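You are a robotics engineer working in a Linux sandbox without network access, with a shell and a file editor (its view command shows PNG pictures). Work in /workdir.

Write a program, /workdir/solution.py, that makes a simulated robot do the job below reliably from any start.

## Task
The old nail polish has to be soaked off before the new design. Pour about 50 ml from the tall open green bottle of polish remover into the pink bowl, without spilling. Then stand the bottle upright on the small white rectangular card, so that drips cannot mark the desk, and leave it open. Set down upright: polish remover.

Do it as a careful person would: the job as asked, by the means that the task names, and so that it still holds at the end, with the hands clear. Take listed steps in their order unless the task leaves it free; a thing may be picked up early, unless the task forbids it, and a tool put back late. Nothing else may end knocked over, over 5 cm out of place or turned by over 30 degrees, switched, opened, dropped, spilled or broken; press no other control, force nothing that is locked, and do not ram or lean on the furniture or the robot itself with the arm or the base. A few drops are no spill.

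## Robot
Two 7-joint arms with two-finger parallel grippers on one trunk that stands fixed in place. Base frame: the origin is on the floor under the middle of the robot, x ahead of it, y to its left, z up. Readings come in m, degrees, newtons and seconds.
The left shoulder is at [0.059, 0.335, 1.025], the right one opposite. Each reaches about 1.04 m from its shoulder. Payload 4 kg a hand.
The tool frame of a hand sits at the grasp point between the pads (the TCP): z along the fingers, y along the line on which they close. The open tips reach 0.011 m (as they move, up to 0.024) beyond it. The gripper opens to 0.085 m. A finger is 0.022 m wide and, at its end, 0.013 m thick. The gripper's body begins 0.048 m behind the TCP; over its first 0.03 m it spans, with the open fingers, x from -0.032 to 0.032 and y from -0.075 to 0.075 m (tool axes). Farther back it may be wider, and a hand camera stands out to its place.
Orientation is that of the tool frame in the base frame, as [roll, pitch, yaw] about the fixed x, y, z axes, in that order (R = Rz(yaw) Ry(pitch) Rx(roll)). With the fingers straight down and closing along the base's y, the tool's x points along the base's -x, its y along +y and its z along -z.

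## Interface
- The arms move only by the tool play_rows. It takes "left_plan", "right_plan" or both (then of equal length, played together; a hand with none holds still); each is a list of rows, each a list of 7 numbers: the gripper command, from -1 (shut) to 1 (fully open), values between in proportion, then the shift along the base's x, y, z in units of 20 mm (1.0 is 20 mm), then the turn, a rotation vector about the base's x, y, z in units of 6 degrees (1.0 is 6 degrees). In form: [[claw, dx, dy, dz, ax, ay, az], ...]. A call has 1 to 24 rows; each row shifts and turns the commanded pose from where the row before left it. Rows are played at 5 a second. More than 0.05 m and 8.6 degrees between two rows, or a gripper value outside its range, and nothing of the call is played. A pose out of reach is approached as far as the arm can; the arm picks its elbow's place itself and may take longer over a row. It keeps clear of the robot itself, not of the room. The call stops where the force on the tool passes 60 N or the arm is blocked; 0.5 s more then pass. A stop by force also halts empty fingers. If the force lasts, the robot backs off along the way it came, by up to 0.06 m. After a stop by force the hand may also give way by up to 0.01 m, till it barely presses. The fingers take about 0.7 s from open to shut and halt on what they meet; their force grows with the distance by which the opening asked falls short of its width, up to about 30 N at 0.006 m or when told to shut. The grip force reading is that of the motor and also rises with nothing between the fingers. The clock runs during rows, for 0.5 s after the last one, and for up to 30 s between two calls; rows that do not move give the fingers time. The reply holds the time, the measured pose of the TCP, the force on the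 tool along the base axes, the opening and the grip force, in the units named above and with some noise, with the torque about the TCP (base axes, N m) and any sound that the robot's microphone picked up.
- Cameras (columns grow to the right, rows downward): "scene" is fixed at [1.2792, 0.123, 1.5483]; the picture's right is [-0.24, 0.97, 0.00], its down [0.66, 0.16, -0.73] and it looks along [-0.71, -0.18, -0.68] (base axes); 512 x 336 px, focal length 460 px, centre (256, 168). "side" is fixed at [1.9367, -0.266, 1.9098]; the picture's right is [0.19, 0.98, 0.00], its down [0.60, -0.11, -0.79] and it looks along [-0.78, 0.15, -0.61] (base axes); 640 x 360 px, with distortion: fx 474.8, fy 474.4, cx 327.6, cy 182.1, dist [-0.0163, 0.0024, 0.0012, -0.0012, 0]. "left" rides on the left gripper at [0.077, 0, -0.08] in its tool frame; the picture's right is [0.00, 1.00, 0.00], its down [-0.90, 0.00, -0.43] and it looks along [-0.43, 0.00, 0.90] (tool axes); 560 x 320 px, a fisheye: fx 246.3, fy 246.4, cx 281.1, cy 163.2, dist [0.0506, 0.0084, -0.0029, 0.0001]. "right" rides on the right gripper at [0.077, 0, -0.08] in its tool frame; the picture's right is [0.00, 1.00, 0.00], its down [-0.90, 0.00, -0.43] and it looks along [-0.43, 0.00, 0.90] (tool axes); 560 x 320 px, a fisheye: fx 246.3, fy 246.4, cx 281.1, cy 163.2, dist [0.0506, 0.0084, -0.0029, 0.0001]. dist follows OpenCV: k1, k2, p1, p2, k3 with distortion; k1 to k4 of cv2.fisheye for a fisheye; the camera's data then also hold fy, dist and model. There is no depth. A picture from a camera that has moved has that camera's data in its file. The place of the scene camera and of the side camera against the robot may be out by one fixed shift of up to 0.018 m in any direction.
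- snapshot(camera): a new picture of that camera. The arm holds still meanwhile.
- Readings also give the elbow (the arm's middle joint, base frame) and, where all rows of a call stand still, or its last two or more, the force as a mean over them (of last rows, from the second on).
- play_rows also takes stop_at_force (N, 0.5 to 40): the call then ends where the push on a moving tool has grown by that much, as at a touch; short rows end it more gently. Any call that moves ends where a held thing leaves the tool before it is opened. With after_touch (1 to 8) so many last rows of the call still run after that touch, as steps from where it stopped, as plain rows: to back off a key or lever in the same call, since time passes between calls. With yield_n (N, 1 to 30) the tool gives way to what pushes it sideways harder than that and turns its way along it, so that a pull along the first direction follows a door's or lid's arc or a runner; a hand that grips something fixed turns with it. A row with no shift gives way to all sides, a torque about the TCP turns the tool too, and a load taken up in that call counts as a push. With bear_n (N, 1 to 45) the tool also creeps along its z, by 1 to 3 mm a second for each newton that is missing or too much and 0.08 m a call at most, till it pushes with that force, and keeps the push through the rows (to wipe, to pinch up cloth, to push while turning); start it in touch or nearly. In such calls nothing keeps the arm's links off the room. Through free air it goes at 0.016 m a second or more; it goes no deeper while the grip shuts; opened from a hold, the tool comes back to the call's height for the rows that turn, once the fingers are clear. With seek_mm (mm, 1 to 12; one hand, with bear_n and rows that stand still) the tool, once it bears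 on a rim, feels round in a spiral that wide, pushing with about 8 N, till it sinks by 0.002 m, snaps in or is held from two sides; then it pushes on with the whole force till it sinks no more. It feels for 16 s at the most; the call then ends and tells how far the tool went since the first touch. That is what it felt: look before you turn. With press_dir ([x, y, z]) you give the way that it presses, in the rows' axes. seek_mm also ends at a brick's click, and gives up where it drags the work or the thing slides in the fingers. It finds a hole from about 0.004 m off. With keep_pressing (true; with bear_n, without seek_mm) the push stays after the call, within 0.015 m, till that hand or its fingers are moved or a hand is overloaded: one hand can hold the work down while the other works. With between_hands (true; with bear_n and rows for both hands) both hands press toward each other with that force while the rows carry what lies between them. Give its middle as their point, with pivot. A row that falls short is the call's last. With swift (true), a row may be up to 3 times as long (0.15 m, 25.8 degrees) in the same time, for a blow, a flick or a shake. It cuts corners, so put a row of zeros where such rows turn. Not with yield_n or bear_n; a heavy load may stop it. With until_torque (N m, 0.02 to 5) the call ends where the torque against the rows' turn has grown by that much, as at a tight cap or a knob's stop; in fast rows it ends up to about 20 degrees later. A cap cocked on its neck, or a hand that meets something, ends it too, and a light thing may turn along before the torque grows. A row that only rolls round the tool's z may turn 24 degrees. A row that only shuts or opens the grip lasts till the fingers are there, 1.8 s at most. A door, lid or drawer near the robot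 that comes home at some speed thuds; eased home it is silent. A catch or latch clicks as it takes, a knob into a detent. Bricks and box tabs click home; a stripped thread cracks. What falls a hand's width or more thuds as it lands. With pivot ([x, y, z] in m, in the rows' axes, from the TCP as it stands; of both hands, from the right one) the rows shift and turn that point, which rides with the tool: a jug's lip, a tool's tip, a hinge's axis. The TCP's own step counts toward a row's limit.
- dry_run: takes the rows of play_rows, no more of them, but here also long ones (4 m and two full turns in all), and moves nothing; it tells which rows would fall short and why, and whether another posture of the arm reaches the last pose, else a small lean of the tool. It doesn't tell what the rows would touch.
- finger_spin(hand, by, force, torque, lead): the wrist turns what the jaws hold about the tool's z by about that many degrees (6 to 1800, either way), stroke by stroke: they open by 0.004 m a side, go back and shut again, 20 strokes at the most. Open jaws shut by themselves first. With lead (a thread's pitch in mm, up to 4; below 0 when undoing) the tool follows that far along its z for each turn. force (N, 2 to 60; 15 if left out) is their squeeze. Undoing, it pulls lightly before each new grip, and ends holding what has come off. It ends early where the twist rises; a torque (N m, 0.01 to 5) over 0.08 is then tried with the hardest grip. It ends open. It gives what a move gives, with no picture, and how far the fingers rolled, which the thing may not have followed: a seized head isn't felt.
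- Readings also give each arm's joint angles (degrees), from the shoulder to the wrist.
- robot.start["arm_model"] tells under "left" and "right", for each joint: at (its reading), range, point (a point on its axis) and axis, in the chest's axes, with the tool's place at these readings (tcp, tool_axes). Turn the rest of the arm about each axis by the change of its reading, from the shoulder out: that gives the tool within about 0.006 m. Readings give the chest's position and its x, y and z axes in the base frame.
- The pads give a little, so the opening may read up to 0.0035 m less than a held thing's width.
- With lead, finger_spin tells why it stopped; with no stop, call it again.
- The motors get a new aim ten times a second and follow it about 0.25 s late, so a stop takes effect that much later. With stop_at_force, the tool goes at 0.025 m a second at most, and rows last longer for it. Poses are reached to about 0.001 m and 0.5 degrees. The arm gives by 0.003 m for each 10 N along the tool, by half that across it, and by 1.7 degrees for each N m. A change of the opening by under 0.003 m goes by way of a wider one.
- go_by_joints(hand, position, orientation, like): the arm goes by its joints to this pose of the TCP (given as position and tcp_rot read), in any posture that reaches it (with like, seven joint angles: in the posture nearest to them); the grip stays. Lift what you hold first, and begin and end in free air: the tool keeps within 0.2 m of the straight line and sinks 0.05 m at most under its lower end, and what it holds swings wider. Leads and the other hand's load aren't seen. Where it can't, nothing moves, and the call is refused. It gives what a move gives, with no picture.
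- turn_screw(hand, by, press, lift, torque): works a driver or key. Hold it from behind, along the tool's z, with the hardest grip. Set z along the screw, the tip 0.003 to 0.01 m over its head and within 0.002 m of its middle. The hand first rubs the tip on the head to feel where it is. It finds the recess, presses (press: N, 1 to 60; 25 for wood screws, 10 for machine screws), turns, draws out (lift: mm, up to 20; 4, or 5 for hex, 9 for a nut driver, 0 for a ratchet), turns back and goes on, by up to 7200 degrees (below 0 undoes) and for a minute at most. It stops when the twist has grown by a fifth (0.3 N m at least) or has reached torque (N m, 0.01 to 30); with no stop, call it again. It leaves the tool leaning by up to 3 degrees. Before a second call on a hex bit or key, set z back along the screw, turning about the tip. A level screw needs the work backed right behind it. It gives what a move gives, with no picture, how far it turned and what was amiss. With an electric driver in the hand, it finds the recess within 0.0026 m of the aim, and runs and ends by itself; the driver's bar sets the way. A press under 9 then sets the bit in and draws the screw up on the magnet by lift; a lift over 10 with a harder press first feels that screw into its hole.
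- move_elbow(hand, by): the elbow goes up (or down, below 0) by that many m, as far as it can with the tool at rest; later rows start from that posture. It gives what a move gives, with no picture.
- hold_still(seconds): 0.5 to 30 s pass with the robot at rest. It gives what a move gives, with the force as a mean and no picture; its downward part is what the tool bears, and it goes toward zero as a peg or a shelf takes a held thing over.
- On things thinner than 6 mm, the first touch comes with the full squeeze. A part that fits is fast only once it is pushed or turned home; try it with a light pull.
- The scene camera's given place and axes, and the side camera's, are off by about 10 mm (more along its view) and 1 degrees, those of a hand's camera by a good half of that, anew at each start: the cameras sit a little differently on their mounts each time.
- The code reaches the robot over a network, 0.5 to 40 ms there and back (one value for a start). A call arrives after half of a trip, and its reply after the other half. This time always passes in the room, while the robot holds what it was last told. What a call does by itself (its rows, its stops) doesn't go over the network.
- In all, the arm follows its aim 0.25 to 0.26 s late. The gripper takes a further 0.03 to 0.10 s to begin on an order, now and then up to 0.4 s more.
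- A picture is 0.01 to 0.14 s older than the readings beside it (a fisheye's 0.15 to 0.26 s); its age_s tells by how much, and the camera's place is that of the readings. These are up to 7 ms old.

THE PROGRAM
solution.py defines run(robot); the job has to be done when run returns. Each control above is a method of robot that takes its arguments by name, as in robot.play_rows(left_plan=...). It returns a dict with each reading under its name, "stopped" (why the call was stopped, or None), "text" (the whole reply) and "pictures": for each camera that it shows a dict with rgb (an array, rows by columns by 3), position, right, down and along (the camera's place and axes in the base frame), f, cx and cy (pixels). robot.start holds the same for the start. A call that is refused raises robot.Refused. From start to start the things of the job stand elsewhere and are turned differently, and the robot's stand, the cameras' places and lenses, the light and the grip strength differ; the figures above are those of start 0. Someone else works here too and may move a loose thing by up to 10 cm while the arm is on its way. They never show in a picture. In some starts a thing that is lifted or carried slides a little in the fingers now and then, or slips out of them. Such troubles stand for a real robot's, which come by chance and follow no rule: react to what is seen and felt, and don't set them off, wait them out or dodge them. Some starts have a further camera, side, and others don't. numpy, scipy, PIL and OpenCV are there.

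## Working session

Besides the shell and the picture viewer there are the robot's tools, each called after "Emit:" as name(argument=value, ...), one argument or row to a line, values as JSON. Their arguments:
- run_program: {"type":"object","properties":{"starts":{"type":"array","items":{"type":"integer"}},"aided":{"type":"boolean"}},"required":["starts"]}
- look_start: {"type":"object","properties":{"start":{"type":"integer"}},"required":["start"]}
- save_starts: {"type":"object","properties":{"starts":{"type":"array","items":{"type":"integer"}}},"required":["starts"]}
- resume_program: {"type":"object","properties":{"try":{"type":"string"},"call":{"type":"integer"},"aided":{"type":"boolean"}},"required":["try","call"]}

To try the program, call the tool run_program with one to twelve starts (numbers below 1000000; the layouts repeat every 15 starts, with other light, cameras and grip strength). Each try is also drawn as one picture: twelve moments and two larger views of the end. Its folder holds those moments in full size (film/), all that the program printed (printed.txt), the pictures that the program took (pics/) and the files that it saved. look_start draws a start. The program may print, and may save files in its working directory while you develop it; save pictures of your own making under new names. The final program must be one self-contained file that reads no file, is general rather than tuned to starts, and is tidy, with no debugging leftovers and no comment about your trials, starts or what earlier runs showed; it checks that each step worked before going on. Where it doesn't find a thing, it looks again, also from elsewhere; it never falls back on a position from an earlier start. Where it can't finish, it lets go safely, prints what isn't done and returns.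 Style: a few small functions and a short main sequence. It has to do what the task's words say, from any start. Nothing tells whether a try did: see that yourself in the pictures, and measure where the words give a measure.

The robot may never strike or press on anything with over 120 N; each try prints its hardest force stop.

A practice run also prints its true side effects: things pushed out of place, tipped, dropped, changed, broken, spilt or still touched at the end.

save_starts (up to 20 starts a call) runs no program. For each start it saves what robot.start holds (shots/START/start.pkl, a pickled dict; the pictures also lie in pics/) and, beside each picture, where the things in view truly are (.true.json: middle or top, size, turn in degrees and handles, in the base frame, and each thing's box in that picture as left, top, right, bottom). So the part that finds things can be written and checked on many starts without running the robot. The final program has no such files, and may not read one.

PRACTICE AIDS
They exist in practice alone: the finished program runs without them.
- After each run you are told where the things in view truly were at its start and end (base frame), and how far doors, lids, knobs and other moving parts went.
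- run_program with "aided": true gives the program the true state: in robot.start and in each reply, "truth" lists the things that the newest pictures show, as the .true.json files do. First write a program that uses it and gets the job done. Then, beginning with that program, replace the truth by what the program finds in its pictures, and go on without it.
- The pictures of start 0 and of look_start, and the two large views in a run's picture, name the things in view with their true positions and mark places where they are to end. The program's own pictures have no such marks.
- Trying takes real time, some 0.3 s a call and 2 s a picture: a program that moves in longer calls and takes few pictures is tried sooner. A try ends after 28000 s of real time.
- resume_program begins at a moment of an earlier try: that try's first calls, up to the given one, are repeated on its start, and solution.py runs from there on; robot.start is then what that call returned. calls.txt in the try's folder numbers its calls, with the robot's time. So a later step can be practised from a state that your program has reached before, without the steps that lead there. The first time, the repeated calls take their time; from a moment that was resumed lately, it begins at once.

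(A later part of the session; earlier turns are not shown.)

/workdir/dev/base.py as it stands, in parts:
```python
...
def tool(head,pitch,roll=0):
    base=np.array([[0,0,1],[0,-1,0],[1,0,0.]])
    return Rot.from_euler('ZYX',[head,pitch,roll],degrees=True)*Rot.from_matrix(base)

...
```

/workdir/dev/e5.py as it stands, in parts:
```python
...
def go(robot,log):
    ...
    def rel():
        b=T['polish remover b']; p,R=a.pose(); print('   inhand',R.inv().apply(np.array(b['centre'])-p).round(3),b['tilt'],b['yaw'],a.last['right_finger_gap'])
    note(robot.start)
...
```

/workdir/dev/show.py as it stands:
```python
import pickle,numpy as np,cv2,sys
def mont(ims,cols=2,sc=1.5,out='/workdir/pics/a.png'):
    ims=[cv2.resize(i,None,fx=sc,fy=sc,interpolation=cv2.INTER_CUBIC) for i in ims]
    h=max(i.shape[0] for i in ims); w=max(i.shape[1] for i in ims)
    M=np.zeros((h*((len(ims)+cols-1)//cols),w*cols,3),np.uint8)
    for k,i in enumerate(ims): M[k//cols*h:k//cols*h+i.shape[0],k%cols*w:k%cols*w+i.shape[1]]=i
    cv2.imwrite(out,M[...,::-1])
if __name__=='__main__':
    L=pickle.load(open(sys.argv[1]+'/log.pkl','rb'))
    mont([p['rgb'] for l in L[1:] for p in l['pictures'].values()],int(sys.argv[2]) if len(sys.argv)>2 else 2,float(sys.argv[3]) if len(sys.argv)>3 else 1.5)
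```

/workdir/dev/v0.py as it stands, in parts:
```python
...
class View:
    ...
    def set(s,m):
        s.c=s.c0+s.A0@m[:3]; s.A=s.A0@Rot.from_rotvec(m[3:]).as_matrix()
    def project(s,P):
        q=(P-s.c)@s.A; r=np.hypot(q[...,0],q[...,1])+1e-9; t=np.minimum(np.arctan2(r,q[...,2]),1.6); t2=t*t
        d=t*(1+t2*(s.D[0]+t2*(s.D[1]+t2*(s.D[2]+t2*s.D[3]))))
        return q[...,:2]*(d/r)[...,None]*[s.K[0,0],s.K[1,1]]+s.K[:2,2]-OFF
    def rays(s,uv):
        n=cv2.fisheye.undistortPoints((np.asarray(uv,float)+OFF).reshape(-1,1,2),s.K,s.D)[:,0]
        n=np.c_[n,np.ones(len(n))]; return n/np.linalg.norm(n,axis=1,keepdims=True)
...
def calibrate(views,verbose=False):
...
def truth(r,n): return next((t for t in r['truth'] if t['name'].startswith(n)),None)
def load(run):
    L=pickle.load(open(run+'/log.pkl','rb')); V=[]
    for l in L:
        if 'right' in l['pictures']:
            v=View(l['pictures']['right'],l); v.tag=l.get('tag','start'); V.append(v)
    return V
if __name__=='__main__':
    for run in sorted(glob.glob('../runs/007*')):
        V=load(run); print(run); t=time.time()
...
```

```bash
cd /workdir; cat runs/008_start*/printed.txt | head -150
```

```text
v1 14.9 [0.6003, -0.2799, 1.0406] [ 18.  10.   9. 130. -20. -21.  13.] 1.4392
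v2 19.1 [0.659, -0.4998, 1.039] [ -71.   73. -102.   78.   50.   60.   32.] 1.153
v3 25.5 [0.6615, -0.0011, 1.0401] [ 75.  55.  61.  66.   6.  55. -72.] 1.2653
v4 29.0 [0.5493, 0.0999, 1.0193] [ 87.  35.  55. 117.  12. -24. -70.] 1.3642
c 36.5 [0.6792, -0.2862, 0.9793] [ 45.  37.  27. 110. -83. -37.  35.] 1.3594
p16 39.8 [0.6611, -0.3668, 0.9645] [-20.  34.  -6. 129.  26. -53.  -4.] 1.3702
p08 41.9 [0.7076, -0.3585, 0.8772] [-15.  50.  -5. 122.  21. -61.   1.] 1.2905
p0 44.6 [0.7797, -0.3484, 0.8519] [-12.  57.  -6. 108.  19. -54.  -0.] 1.2567
gap 0.0374 20.5
   inhand [-0.017  0.     0.009] 0 9.0 0.0374
lift 50.1 [0.7808, -0.349, 0.9702] [-15.  41.  -9. 108.  22. -39.  -6.] 1.339
   inhand [-0.017  0.     0.009] 0 9.0 0.0374
carry 58.0 [0.5982, 0.2304, 0.9588] [ 42.  46. -11.  98. -16. -35.  18.] 1.3178
   inhand [-0.026  0.     0.009] 1 48.0 0.0362
pre 62.3 [0.6277, 0.2307, 0.9398] [ 28.  54. -30.  93. -20. -38. -13.] 1.2747
   inhand [-0.027 -0.001  0.009] 47 30.0 0.0362
pre2 65.4 [0.6301, 0.242, 0.8909] [ 23.  65. -41.  91. -19. -45. -32.] 1.2102
   inhand [-0.029  0.001  0.01 ] 71 22.0 0.0356
W [-0.01, 0.02, -1.33]
84.0 77.8 75 -1.44
85.5 79.5 76 -1.34
87.0 80.3 77 -1.35
88.5 82.2 79 -1.4
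90.0 83.3 80 -1.37
91.5 84.4 81 -1.47
93.0 85.9 83 -1.38
94.5 87.2 84 -1.46
96.0 88.7 85 -1.36
97.5 89.9 87 -1.23
99.0 91.0 88 -1.15
100.5 92.8 89 -0.87
end 271.0 [0.6364, 0.245, 0.8799] [ 20.  70. -49.  89. -19. -47. -44.] 1.1728
   inhand [-0.028  0.     0.01 ] 89 18.0 0.0356
post 275.3 [0.6283, 0.2302, 0.9397] [ 28.  54. -30.  93. -20. -38. -13.] 1.2731
W [-0.01, -0.02, -0.89]
upright 310.2 [0.6269, 0.2307, 0.9705] [ 40.  47. -10.  93. -13. -31.  16.] 1.3139
   inhand [-0.033  0.001  0.011] 3 49.0 0.035
back 316.2 [0.7021, -0.1991, 0.9701] [ 23.  36.   3. 120. -25. -47.   9.] 1.3647
   inhand [-0.036  0.001  0.012] 3 6.0 0.0348
cardlook 318.9 [0.5571, -0.3046, 0.9711] [ 18.  31.  -9. 145. -42. -70.   7.] 1.3849
   inhand [-0.036 -0.     0.012] 3 -9.0 0.0348
above 321.1 [0.6176, -0.362, 0.9692] [  8.  32.  -4. 136. -33. -61.   9.] 1.3823
   inhand [-0.036  0.001  0.012] 3 -12.0 0.0348
low 323.2 [0.6164, -0.3626, 0.8803] [  8.  50.  -4. 137. -29. -77.  -0.] 1.2981
   inhand [-0.037 -0.     0.012] 3 -12.0 0.0348
STOPPED stopped in row 6 (right hand): the force on the tool changed by as much as was asked; the commanded pose now lies on the row's line, as far along as the tool got
[0.6168, -0.362, 0.8729] [-0.7, 0.5, 0.4]
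touch 325.0 [0.6168, -0.362, 0.8729] [  8.  51.  -4. 136. -29. -78.  -1.] 1.2884
   inhand [-0.037  0.001  0.012] 3 -12.0 0.0348
released 329.1 [0.564, -0.3456, 0.8926] [  4.  51. -19. 145. -36. -90.   4.] 1.2935
v1 12.3 [0.6004, -0.2795, 1.0403] [ 17.  11.   8. 130. -20. -22.  13.] 1.4352
v2 16.5 [0.6599, -0.5007, 1.0404] [ -70.   72. -101.   77.   49.   61.   33.] 1.1577
v3 22.9 [0.6603, 0.0002, 1.0393] [ 76.  56.  63.  66.   3.  55. -71.] 1.2545
v4 26.4 [0.5486, 0.1, 1.021] [ 86.  34.  53. 117.   9. -24. -66.] 1.368
c 33.6 [0.575, -0.2698, 0.9793] [ 52.  29.  21. 128. -76. -47.  24.] 1.39
p16 36.2 [0.5682, -0.3137, 0.9733] [ -8.  29. -27. 145. -29. -66.  16.] 1.3916
p08 39.4 [0.6047, -0.342, 0.8765] [-62.  90. -75. 138.  -6. -64.  89.] 1.0286
p0 42.1 [0.6787, -0.3246, 0.852] [-55.  93. -75. 125.  -6. -58.  90.] 1.0123
gap 0.0667 35.5
   inhand [-0.018 -0.     0.009] 0 103.0 0.0667
lift 47.4 [0.6798, -0.3269, 0.9704] [-56.  75. -85. 125. -25. -53.  89.] 1.1384
   inhand [-0.088  0.     0.035] 0 104.0 0.0216
p16 53.4 [0.5643, -0.3551, 0.9633] [-70.  76. -87. 143. -22. -56.  88.] 1.132
p08 55.5 [0.6092, -0.3439, 0.8767] [-64.  91. -76. 136.  -8. -58.  92.] 1.0233
MOVED bottle {'name': 'polish remover bottle', 'centre': [0.695, -0.337, 0.832], 'size': [0.074, 0.041, 0.165], 'yaw': 90.0, 'tilt': 0, 'foot_top_z': [0.75, 0.915]}
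p16 56.8 [0.5827, -0.3393, 0.9455] [-53.  80. -85. 145. -21. -84.  80.] 1.1072
p08 58.8 [0.6199, -0.3371, 0.8769] [-48.  90. -75. 138.  -9. -88.  80.] 1.0322
p0 61.5 [0.6935, -0.3368, 0.8503] [-46.  91. -73. 124.  -7. -76.  81.] 1.0192
gap 0.0672 35.6
   inhand [-0.016 -0.     0.008] 0 90.0 0.0672
lift 67.0 [0.6934, -0.3369, 0.9715] [-48.  76. -86. 124. -28. -73.  84.] 1.1334
   inhand [-0.016  0.     0.008] 1 90.0 0.0672
carry 75.5 [0.6221, 0.3228, 0.9585] [ 22.  82. -82.  76. -29. -56.  96.] 1.0859
   inhand [-0.025 -0.     0.008] 3 126.0 0.0645
pre 79.8 [0.6528, 0.3226, 0.9402] [ 22.  94. -99.  72. -22. -57.  63.] 0.9994
   inhand [-0.025  0.     0.008] 46 101.0 0.0645
pre2 83.0 [0.6532, 0.3345, 0.89] [  26.  104. -109.   69.  -13.  -57.   40.] 0.9248
   inhand [-0.026  0.     0.007] 73 59.0 0.0645
W [0.0, 0.03, -1.34]
84.0 78.0 77 -1.38
85.5 79.2 78 -1.3
87.0 80.7 79 -1.29
88.5 81.9 81 -1.4
90.0 83.4 82 -1.3
91.5 84.6 83 -1.31
93.0 86.2 85 -1.31
94.5 87.0 85 -1.22
96.0 88.6 87 -1.14
97.5 90.2 88 -1.0
99.0 90.9 89 -0.96
100.5 92.6 91 -0.82
end 288.7 [0.6598, 0.3357, 0.8798] [  27.  109. -117.   68.   -9.  -56.   25.] 0.8944
   inhand [-0.026 -0.     0.007] 91 15.0 0.0645
post 293.1 [0.6532, 0.3225, 0.9399] [ 22.  94. -99.  72. -22. -57.  63.] 1.0017
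W [0.01, -0.04, -0.78]
upright 327.9 [0.6518, 0.3238, 0.971] [ 22.  81. -83.  71. -33. -51. 101.] 1.0906
   inhand [-0.026  0.001  0.008] 4 125.0 0.0645
back 335.0 [0.7002, -0.2004, 0.9698] [-25.  76. -84. 119. -29. -89.  78.] 1.13
   inhand [-0.028  0.001  0.007] 6 76.0 0.0623
cardlook 337.9 [0.8285, -0.2997, 0.9703] [-34.  78. -83.  98. -29. -62.  91.] 1.1137
   inhand [-0.028  0.     0.006] 6 75.0 0.0623
above 340.3 [0.9302, -0.3017, 0.97] [-27.  80. -81.  75. -33. -48. 100.] 1.1051
   inhand [-0.027  0.     0.007] 6 75.0 0.0623
low 342.4 [0.9295, -0.2998, 0.88] [-26.  89. -79.  75. -21. -48.  93.] 1.0373
   inhand [-0.028  0.001  0.006] 6 75.0 0.0623
STOPPED stopped in row 11 (right hand): the force on the tool changed by as much as was asked; the commanded pose now lies on the row's line, as far along as the tool got
[0.9286, -0.3001, 0.8629] [1.0, -0.4, -0.2]
touch 345.2 [0.9286, -0.3001, 0.8629] [-26.  91. -79.  75. -18. -48.  93.] 1.023
   inhand [-0.028  0.001  0.006] 6 75.0 0.0623
released 350.1 [0.8336, -0.2982, 0.8966] [-34.  87. -80.  98. -18. -63.  88.] 1.0502
```

```bash
cd /workdir; python - <<'E'
import sys; sys.path.insert(0,'dev')
from show import *
L=pickle.load(open(f'runs/008_start11/log.pkl','rb'))
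tags=['carry','pre','pour94.5','pour96.0','pour97.5','pour99.0','pour100.5','post','cardlook','above','touch','released']
mont([l['pictures']['right']['rgb'] for l in L[1:] if l['tag'] in tags],3,1.1)
seen={}
for s in (2,11):
  for l in pickle.load(open(f'runs/008_start{s}/log.pkl','rb')):
    for t in l['truth']: seen[t['name']]=t
for n,t in seen.items():
    top=t.get('top_z') or t.get('foot_top_z',[0,0])[1]
    if top>.8: print(n,t['centre'],top,t.get('corners',''))
E
```

```text
polish remover bottle [0.619, -0.364, 0.833] 0.916 
top coat brush cap [0.678, -0.257, 0.79] 0.812 
white polish brush cap [0.738, -0.11, 0.792] 0.828 
coral polish brush cap [0.735, -0.052, 0.791] 0.825 
kitchen timer [0.04, 0.63, 0.877] 0.894 
red polish brush cap [0.737, 0.007, 0.796] 0.836 
base coat brush cap [0.745, 0.083, 0.794] 0.832 
coral polish bottle [0.735, -0.052, 0.776] 0.803 
base coat bottle [0.745, 0.083, 0.778] 0.806 
cotton ball bag [0.86, -0.273, 0.778] 0.828 [[0.928, -0.251, 0.76], [0.798, -0.247, 0.76], [0.797, -0.29, 0.76], [0.928, -0.294, 0.76]]
computer mouse [0.848, -0.132, 0.8] 0.813 
black polish brush cap [0.865, 0.205, 0.791] 0.826 
nail drying fan [0.695, 0.717, 0.81] 0.87 
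```

View /workdir/pics/a.png

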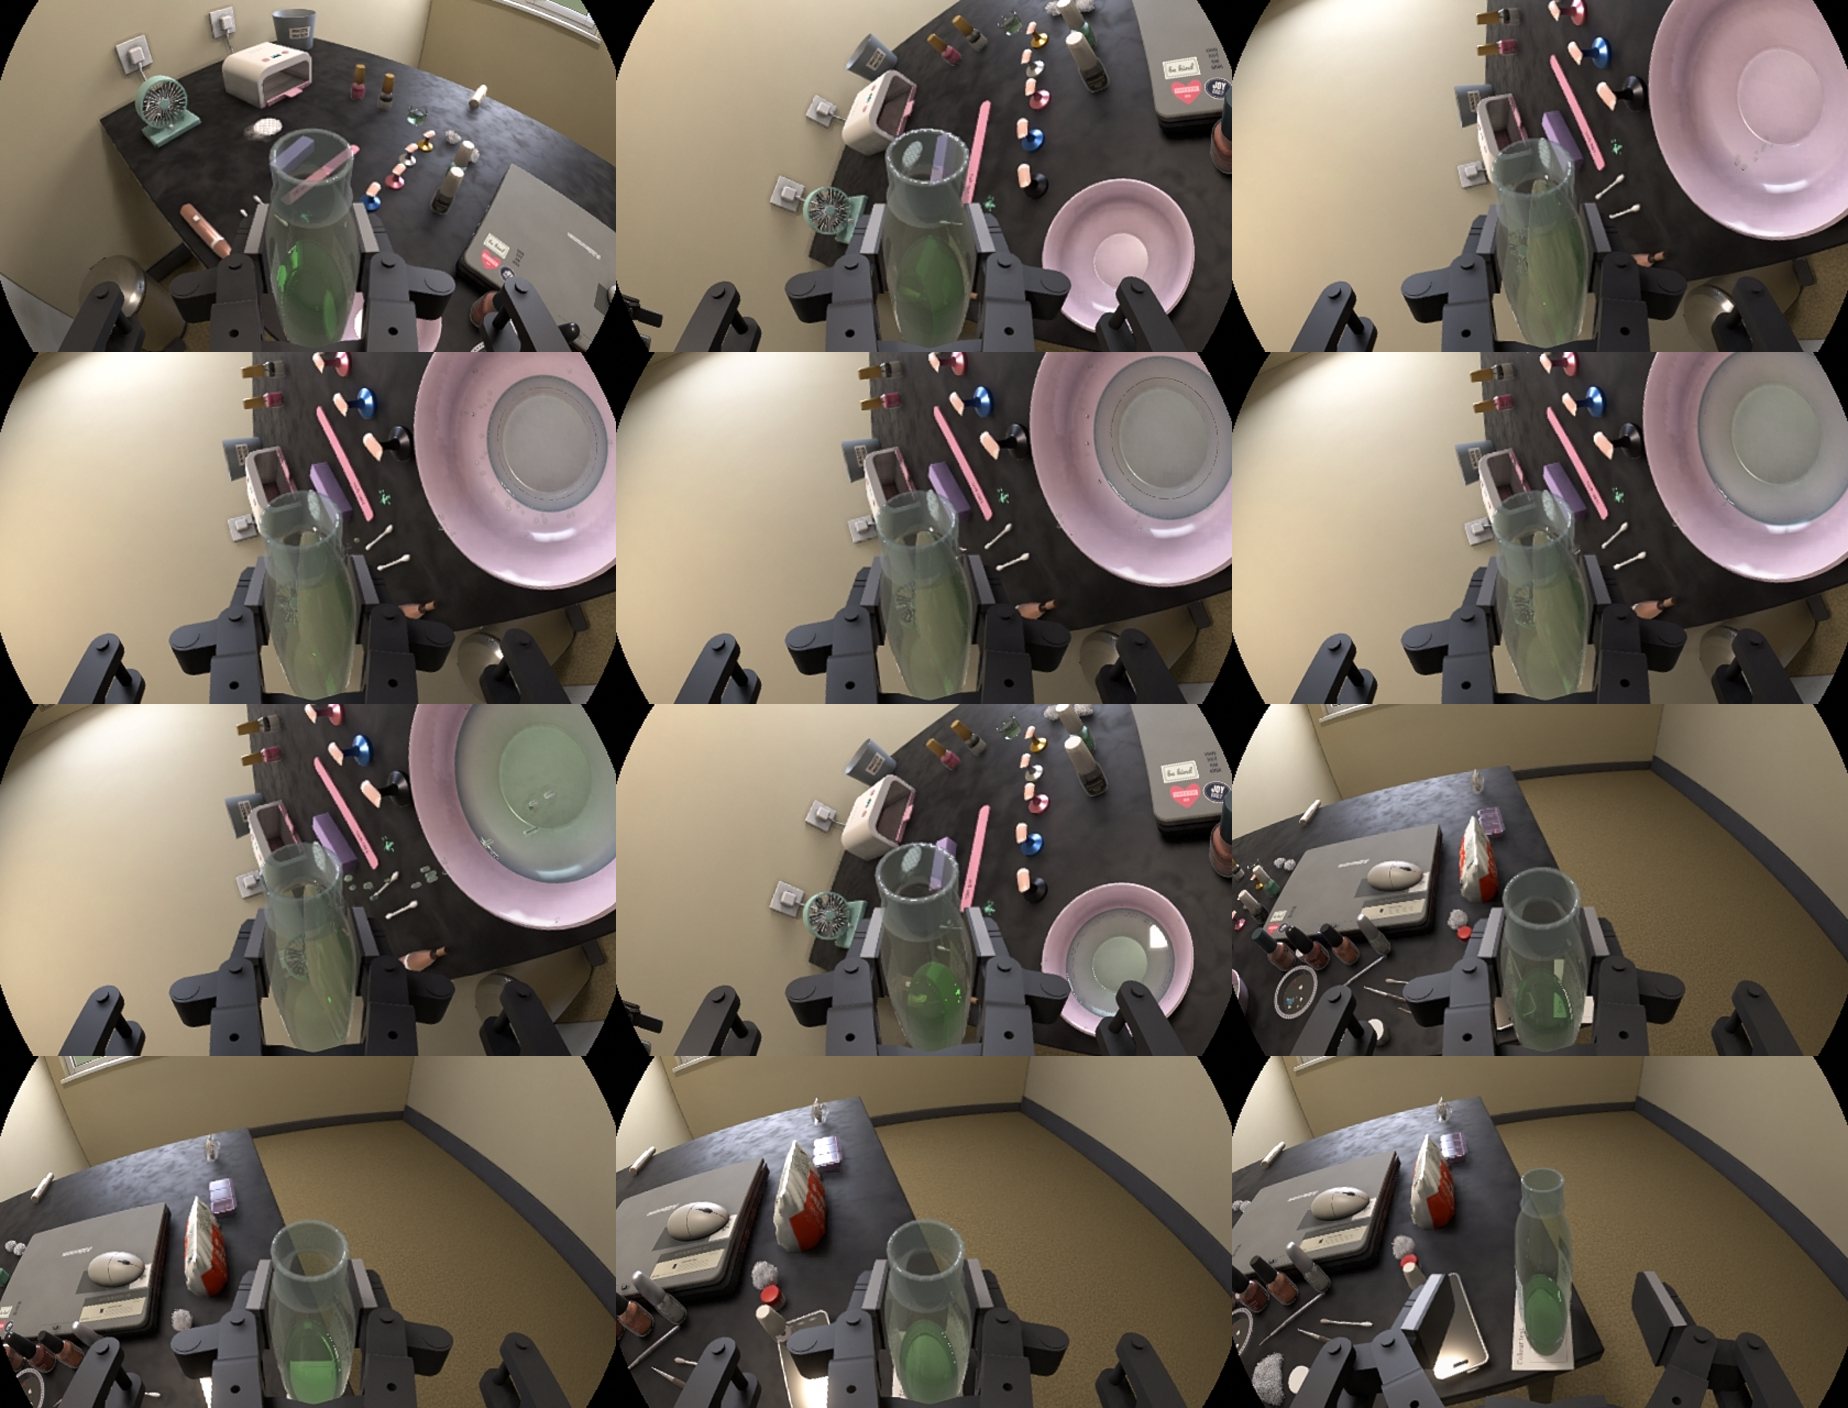

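```bash
cd /workdir/dev; cat > v1.py <<'E'
from v0 import *
DESK=.75
def prep(v):
    f=np.log(v.rgb.astype(np.float32)+10)
    v.light=cv2.GaussianBlur(f.mean(2),(0,0),.6); v.green=cv2.GaussianBlur(f[...,1]-f[...,0],(0,0),.9)
    h,w=f.shape[:2]; uv=np.dstack(np.meshgrid(np.arange(w),np.arange(h))).reshape(-1,2)
    d=v.tool.inv().apply(v.rays(uv)@v.A.T); e=v.tool.inv().apply(v.c-v.tcp); gap=v.reading['right_finger_gap']
    hid=np.linalg.norm(uv-v.K[:2,2],axis=1)>285
    for x,tip in ((.02,-.02),(.012,.025),(0,.025),(-.012,.025)):
        t=(x-e[0])/np.minimum(d[:,0],-1e-6); y=np.abs(e[1]+t*d[:,1]); z=e[2]+t*d[:,2]
        hid|=(y<np.minimum(.08,gap/2+.02+np.maximum(-z,0)*1.5))&(z<tip)&((y>gap/2-.002+np.minimum(0,z+.02)*.6)|(z<-.046))
    v.clear=~hid.reshape(h,w)
def samp(img,uv):
    return cv2.remap(img,uv.astype(np.float32).reshape(1,-1,2),None,cv2.INTER_LINEAR,borderMode=cv2.BORDER_CONSTANT)[0]
PROF=np.array([[0,.033,.017],[.006,.037,.0205],[.06,.036,.0205],[.10,.034,.0195],[.125,.031,.018],[.14,.02,.014],[.147,.012,.012],[.165,.012,.012]])
def bottle_outline(o,R,eye,prof=None):
    prof=PROF if prof is None else prof
    C=R.T@(eye-o); z=np.linspace(.005,.163,54)
    a,b=np.interp(z,prof[:,0],prof[:,1]),np.interp(z,prof[:,0],prof[:,2]); da,db=np.gradient(a,z),np.gradient(b,z)
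    mid=np.arctan2(a*C[1],b*C[0]); hyp=np.hypot(a*C[1],b*C[0]); P=[];N=[]
    for sg in (-1,1):
        t=mid+sg*np.pi/2
        for _ in range(3):
            k=da*b*np.cos(t)**2+a*db*np.sin(t)**2; q=(a*b+(C[2]-z)*k)/hyp; t=mid+sg*np.arccos(np.clip(q,-1,1))
        ok=abs(q)<.9
        P.append(np.c_[a*np.cos(t),b*np.sin(t),z][ok]); N.append(np.c_[b*np.cos(t),a*np.sin(t),-k][ok])
    t=np.linspace(0,2*np.pi,24,endpoint=False)+mid[-1]; t=t[5:20]
    P.append(np.c_[prof[-1,1]*np.cos(t),prof[-1,2]*np.sin(t),0*t+prof[-1,0]]); N.append(np.c_[np.cos(t),np.sin(t),0*t])
    t=mid[0]+np.linspace(-1.2,1.2,20)
    P.append(np.c_[prof[0,1]*np.cos(t),prof[0,2]*np.sin(t),0*t+prof[0,0]]); N.append(np.c_[prof[0,2]*np.cos(t),prof[0,1]*np.sin(t),0*t])
    N=np.concatenate(N); N/=np.linalg.norm(N,axis=1,keepdims=True)
    return np.concatenate(P)@R.T+o,N@R.T
def steps(v,P,N,px=1.3):
    uv=v.project(P); n=v.project(P+1e-4*N)-uv; n*=px/np.linalg.norm(n,axis=1,keepdims=True)
    ok=samp(v.clear.view(np.uint8),uv)>0
    return (samp(v.light,uv-n)-samp(v.light,uv+n))[ok],(samp(v.green,uv-n)-samp(v.green,uv+n))[ok]
def glass(dl,dg): return np.tanh(dg/.04)+.6*np.tanh(np.abs(dl)/.15)
def upright(x): return np.array([x[0],x[1],DESK]),Rot.from_euler('z',x[2]).as_matrix()
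def bscore(V,x,prof=None,px=1.3):
    o,R=upright(x); e=np.concatenate([glass(*steps(v,*bottle_outline(o,R,v.c,prof),px)) for v in V]); return e.sum()/(len(e)+20)
def nm(f,x0,st,n=200):
    x0=np.array(x0,float); r=minimize(lambda u:-f(x0+u*st),np.zeros(len(x0)),method='Nelder-Mead',options=dict(initial_simplex=np.vstack([np.zeros(len(x0)),np.eye(len(x0))]),xatol=.03,fatol=1e-3,maxfev=n)); return x0+r.x*st,-r.fun
def dataset():
    D=[]
    for run in sorted(glob.glob('../runs/007*')+glob.glob('../runs/008*')):
        V=load(run); k=[v.tag for v in V].index('p0'); V=V[:k+1]; m=calibrate(V[:-1]); V[-1].set(m)
        for v in V: prep(v)
        b=truth(V[0].reading,'polish remover b'); D.append((run,V,np.array([*b['centre'][:2],np.radians(b['yaw'])])))
    return D
if __name__=='__main__':
    from show import mont
    D=dataset(); pickle.dump(D,open('D.pkl','wb'))
    mont([(v.rgb*(.4+.6*v.clear[...,None])).astype(np.uint8) for _,V,_ in D for v in (V[2],)],3,1)
    prof=np.array([[0.002,.034,.018],[.008,.037,.0205],[.03,.037,.0205],[.06,.036,.0205],[.10,.034,.0195],[.118,.032,.0185],[.128,.029,.017],[.138,.021,.0145],[.147,.012,.012],[.165,.012,.012]])
    X=[x for _,_,x in D]
    for it in range(3):
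        for i,(run,V,x0) in enumerate(D):
            X[i],s=nm(lambda x:bscore(V[:-1],x,prof),X[i],np.array([.002,.002,.05])); print(run,((X[i]-x0)*[1000,1000,57.3]).round(1),round(s,2),[round(float(bscore([v],X[i],prof)),2) for v in V])
        tot=lambda p:sum(bscore([v for v in V if v.tag[0] in 'cp' and v.tag!='p0'],x,p) for (_,V,_),x in zip(D,X))
        for r in range(len(prof)):
            for c in (1,2):
                def tr(d):
                    p=prof.copy(); p[r,c]+=d
                    if r>=len(prof)-2: p[r,1:]=p[r,c]
                    return p
                prof=max((tr(d) for d in np.arange(-.0015,.0016,.0003)),key=tot)
        print(prof*1000)
E
python v1.py
```

```text
../runs/007_start11 [ 1.3 -0.1 -0.5] 1.11 [0.83, 1.12, 0.8, 1.09, 1.24, 0.0, 1.18, 0.82, 0.94, 0.76, 0.51]
../runs/007_start2 [ 0.7 -0.8  0.5] 1.09 [1.12, 1.09, 0.81, 0.83, 1.08, 0.0, 0.89, 0.89, 0.92, 1.0, 0.82]
../runs/007_start5 [ 0.4 -0.   1.1] 1.09 [1.0, 1.04, 0.96, 0.94, 0.99, 0.0, 1.0, 0.84, 1.06, 0.88, 0.54]
../runs/007_start8 [ 0.9  0.8 -0.7] 1.0 [0.69, 0.85, 0.57, 0.96, 1.18, 0.0, 1.07, 0.99, 0.87, 0.72, 0.75]
../runs/008_start11 [ 1.3 -0.1 -1. ] 1.18 [0.82, 1.13, 1.13, 1.26, 0.0, 1.15, 0.96, 0.79, 0.59]
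../runs/008_start2 [ 0.7 -1.   1.5] 1.12 [1.11, 0.92, 0.93, 1.19, 0.0, 0.94, 0.96, 0.98, 0.67]
[[  2.   34.   18.6]
 [  8.   35.5  19.9]
 [ 30.   35.8  19.9]
 [ 60.   35.4  19.3]
 [100.   32.8  18.3]
 [118.   30.5  17.6]
 [128.   29.9  16.7]
 [138.   22.5  13.3]
 [147.   10.8  10.8]
 [165.    9.9   9.9]]
../runs/007_start11 [ 1.4 -0.2  1.7] 1.15 [0.84, 1.09, 0.8, 1.1, 1.23, 0.0, 1.19, 0.88, 1.05, 0.94, 0.78]
../runs/007_start2 [ 1.4 -1.2  1.6] 1.1 [1.13, 1.12, 0.78, 0.84, 1.11, 0.0, 0.93, 0.89, 0.94, 1.04, 0.71]
../runs/007_start5 [0.7 0.  0.6] 1.09 [1.0, 1.04, 0.98, 0.93, 0.97, 0.0, 0.95, 0.82, 1.08, 0.95, 0.49]
../runs/007_start8 [0.6 1.2 1.2] 1.02 [0.68, 0.85, 0.67, 0.95, 1.15, 0.0, 1.05, 0.93, 0.93, 0.85, 0.72]
../runs/008_start11 [ 1.  -0.1  0.5] 1.21 [0.83, 1.11, 1.11, 1.24, 0.0, 1.17, 1.04, 0.96, 0.78]
../runs/008_start2 [ 0.6 -0.7  0.3] 1.14 [1.13, 0.83, 0.94, 1.18, 0.0, 0.96, 1.0, 1.06, 0.67]
[[  2.   33.4  18.9]
 [  8.   35.8  21.4]
 [ 30.   36.1  18.4]
 [ 60.   35.4  17.8]
 [100.   32.5  19.2]
 [118.   30.2  17.6]
 [128.   29.6  17. ]
 [138.   22.5  11.8]
 [147.   11.4  11.4]
 [165.    9.9   9.9]]
../runs/007_start11 [1.2 0.1 3.4] 1.18 [0.83, 1.1, 0.83, 1.11, 1.23, 0.0, 1.19, 0.96, 1.04, 1.04, 0.62]
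../runs/007_start2 [ 1.3 -1.2  0.7] 1.11 [1.13, 1.13, 0.8, 0.82, 1.11, 0.0, 0.95, 0.88, 0.94, 1.07, 0.76]
../runs/007_start5 [0.8 0.  0.7] 1.09 [1.0, 1.05, 0.98, 0.92, 0.97, 0.0, 0.94, 0.82, 1.09, 0.96, 0.48]
../runs/007_start8 [ 1.1  1.  -0.3] 1.05 [0.68, 0.85, 0.81, 0.96, 1.17, 0.0, 1.06, 0.95, 0.97, 0.89, 0.59]
../runs/008_start11 [ 1.2 -0.2  2.4] 1.23 [0.85, 1.11, 1.09, 1.24, 0.0, 1.17, 1.06, 1.03, 0.65]
../runs/008_start2 [ 0.5 -0.9  1. ] 1.13 [1.11, 0.82, 0.9, 1.2, 0.0, 0.98, 1.0, 1.06, 0.72]
[[  2.   33.4  18.9]
 [  8.   35.2  22.9]
 [ 30.   36.1  18.1]
 [ 60.   35.4  16.3]
 [100.   32.5  18.9]
 [118.   30.2  17.9]
 [128.   29.6  17.3]
 [138.   22.8  11.8]
 [147.   11.4  11.4]
 [165.    9.9   9.9]]
```

View /workdir/pics/a.png

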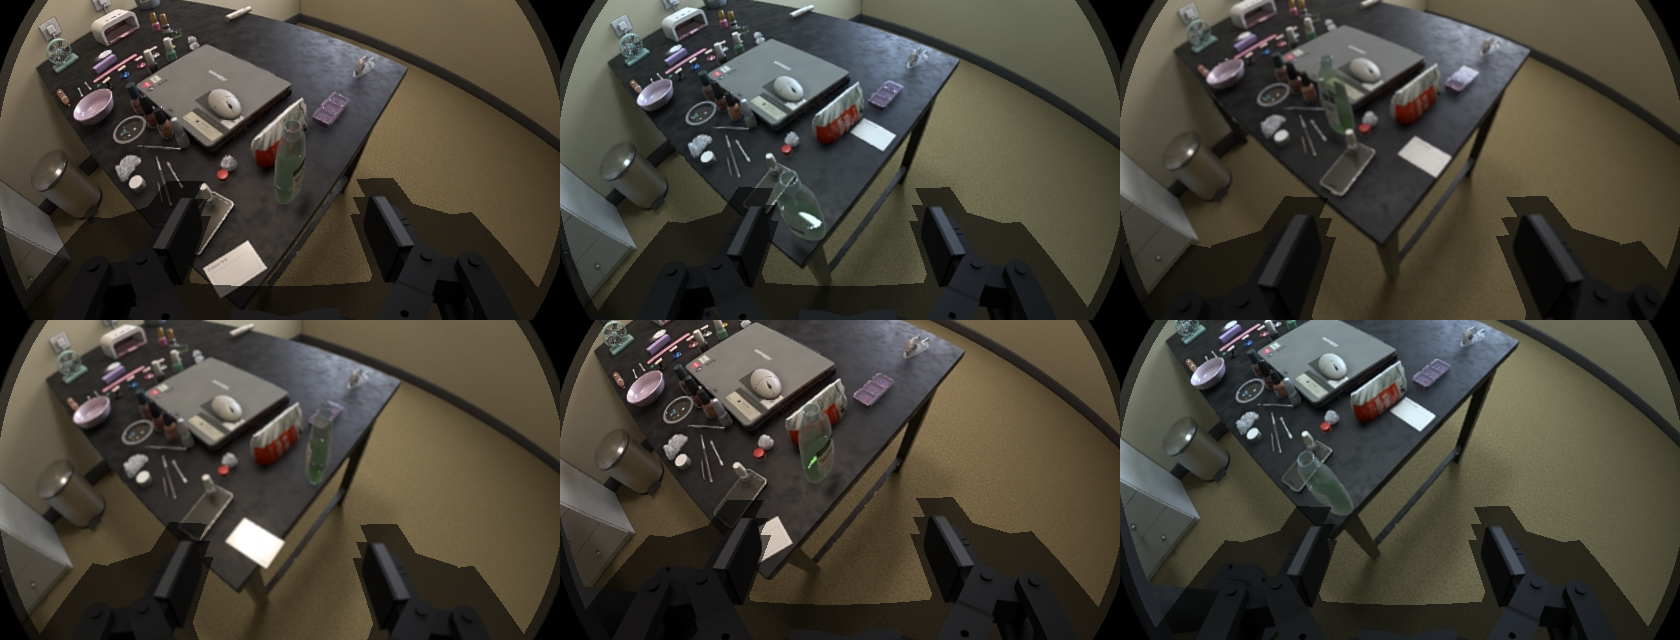

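```bash
cd /workdir/dev; cat > pool.py <<'E'
from v1 import *
from show import mont
def ring(x,y,z,r,n=120):
    t=np.linspace(0,2*np.pi,n,endpoint=False); N=np.c_[np.cos(t),np.sin(t),0*t]; return N*r+[x,y,z],N
def rimscore(V,x,y,z,r):
    e=np.concatenate([np.tanh(steps(v,*ring(x,y,z,r))[0]/1.0) for v in V]); return e.sum()/(len(e)+20)
def poolscore(V,x,y,z,r):
    e=np.concatenate([np.tanh(steps(v,*ring(x,y,z,r),2)[1]/.15) for v in V]); return e.sum()/(len(e)+20)
if __name__=='__main__':
  ims=[]
  for s in (2,11):
    V=load(f'../runs/008_start{s}'); m=calibrate(V[:8]+[v for v in V if v.tag in('carry','pre','pre2')],True)
    for v in V: v.set(m); prep(v)
    c=truth(V[0].reading,'soaking')['centre']; W=[v for v in V if v.tag in('v4','pre','pre2','pour84.0','end','post')]
    x,sc=nm(lambda x:rimscore(W,*x),[c[0],c[1],.796,.06],.002,600); print(c,x,sc); Z,RR=x[2:]
    for v in V:
        if v.tag[:4] in('pour','end','post'):
            xy,sc=nm(lambda q:rimscore([v],*q,Z,RR),x[:2],.002)
            best=max(((poolscore([v],*xy,z,r),z,r) for z in np.arange(.752,.785,.002) for r in np.arange(.018,.055,.002)))
            zr,s2=nm(lambda q:poolscore([v],*xy,*q),best[1:],.001)
            print(v.tag,xy,round(sc,2),(zr-[.75,0])*1000,round(s2,2))
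            if v.tag in('pour84.0','pour96.0','end','post'):
                im=cv2.resize(v.rgb[:,280:],None,fx=2,fy=2,interpolation=cv2.INTER_CUBIC)
                for P in (ring(*xy,Z,RR,60)[0],ring(*xy,*zr,60)[0]):
                    for p in (v.project(P)-[280,0])*2+.5: cv2.circle(im,tuple(p.round().astype(int)),1,(255,0,0),-1)
                ims.append(im)
  mont(ims,4,.8)
E
python pool.py
```

```text
n 3173 in 1266 med 0.24 mount [ -0.2  -0.7 -17.1] [-0.2  -0.41  0.13] sd [0.18 0.24 0.2  0.02 0.02 0.02]
[0.68, 0.28, 0.773] [0.68   0.2796 0.7944 0.0606] 0.728836178779602
pour84.0 [0.68   0.2798] 0.6 [22.3048 44.2814] 0.06
pour85.5 [0.6799 0.28  ] 0.6 [12.7166 47.4265] 0.06
pour87.0 [0.6798 0.2798] 0.6 [13.6258 47.3331] 0.07
pour88.5 [0.6797 0.2798] 0.59 [13.2751 47.3914] 0.06
pour90.0 [0.6799 0.28  ] 0.6 [13.8812 47.7556] 0.06
pour91.5 [0.6798 0.2794] 0.58 [ 8.5981 24.5674] 0.09
pour93.0 [0.6798 0.2796] 0.6 [ 8.9465 28.8829] 0.27
pour94.5 [0.6797 0.2797] 0.6 [ 9.9381 32.3809] 0.28
pour96.0 [0.6798 0.2799] 0.6 [15.6786 44.3471] 0.68
pour97.5 [0.68   0.2798] 0.61 [17.3055 44.9134] 0.58
pour99.0 [0.68   0.2796] 0.61 [18.0713 45.3875] 0.58
pour100.5 [0.6797 0.2801] 0.61 [20.292  48.2235] 0.59
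end [0.6797 0.2801] 0.61 [20.2559 48.2627] 0.59
post [0.6801 0.2793] 0.57 [18.3178 48.4527] 0.54
n 2722 in 1024 med 0.22 mount [ 0.2  4.6 -5.1] [-0.56  0.04  0.68] sd [0.2  0.28 0.26 0.03 0.02 0.01]
[0.656, 0.188, 0.773] [0.657  0.1881 0.7943 0.0606] 0.7712712287902832
pour84.0 [0.6569 0.1882] 0.64 [20.3939 44.8776] 0.08
pour85.5 [0.657  0.1884] 0.63 [17.3988 45.6898] 0.08
pour87.0 [0.6567 0.1883] 0.63 [19.6836 44.918 ] 0.09
pour88.5 [0.6568 0.1885] 0.63 [17.1814 46.1862] 0.08
pour90.0 [0.6568 0.188 ] 0.64 [15.6934 46.266 ] 0.08
pour91.5 [0.657  0.1886] 0.64 [16.1224 46.1215] 0.08
pour93.0 [0.6569 0.1881] 0.65 [17.1056 46.1862] 0.08
pour94.5 [0.6568 0.1882] 0.65 [ 7.7327 49.767 ] 0.06
pour96.0 [0.6568 0.1883] 0.66 [10.8643 33.6879] 0.53
pour97.5 [0.6571 0.188 ] 0.65 [13.4872 39.0726] 0.5
pour99.0 [0.6567 0.1884] 0.65 [16.2924 43.8255] 0.51
pour100.5 [0.657  0.1883] 0.65 [20.4299 47.9701] 0.57
end [0.657  0.1883] 0.64 [20.4727 48.0234] 0.57
post [0.6569 0.1881] 0.59 [18.9565 47.3921] 0.5
```

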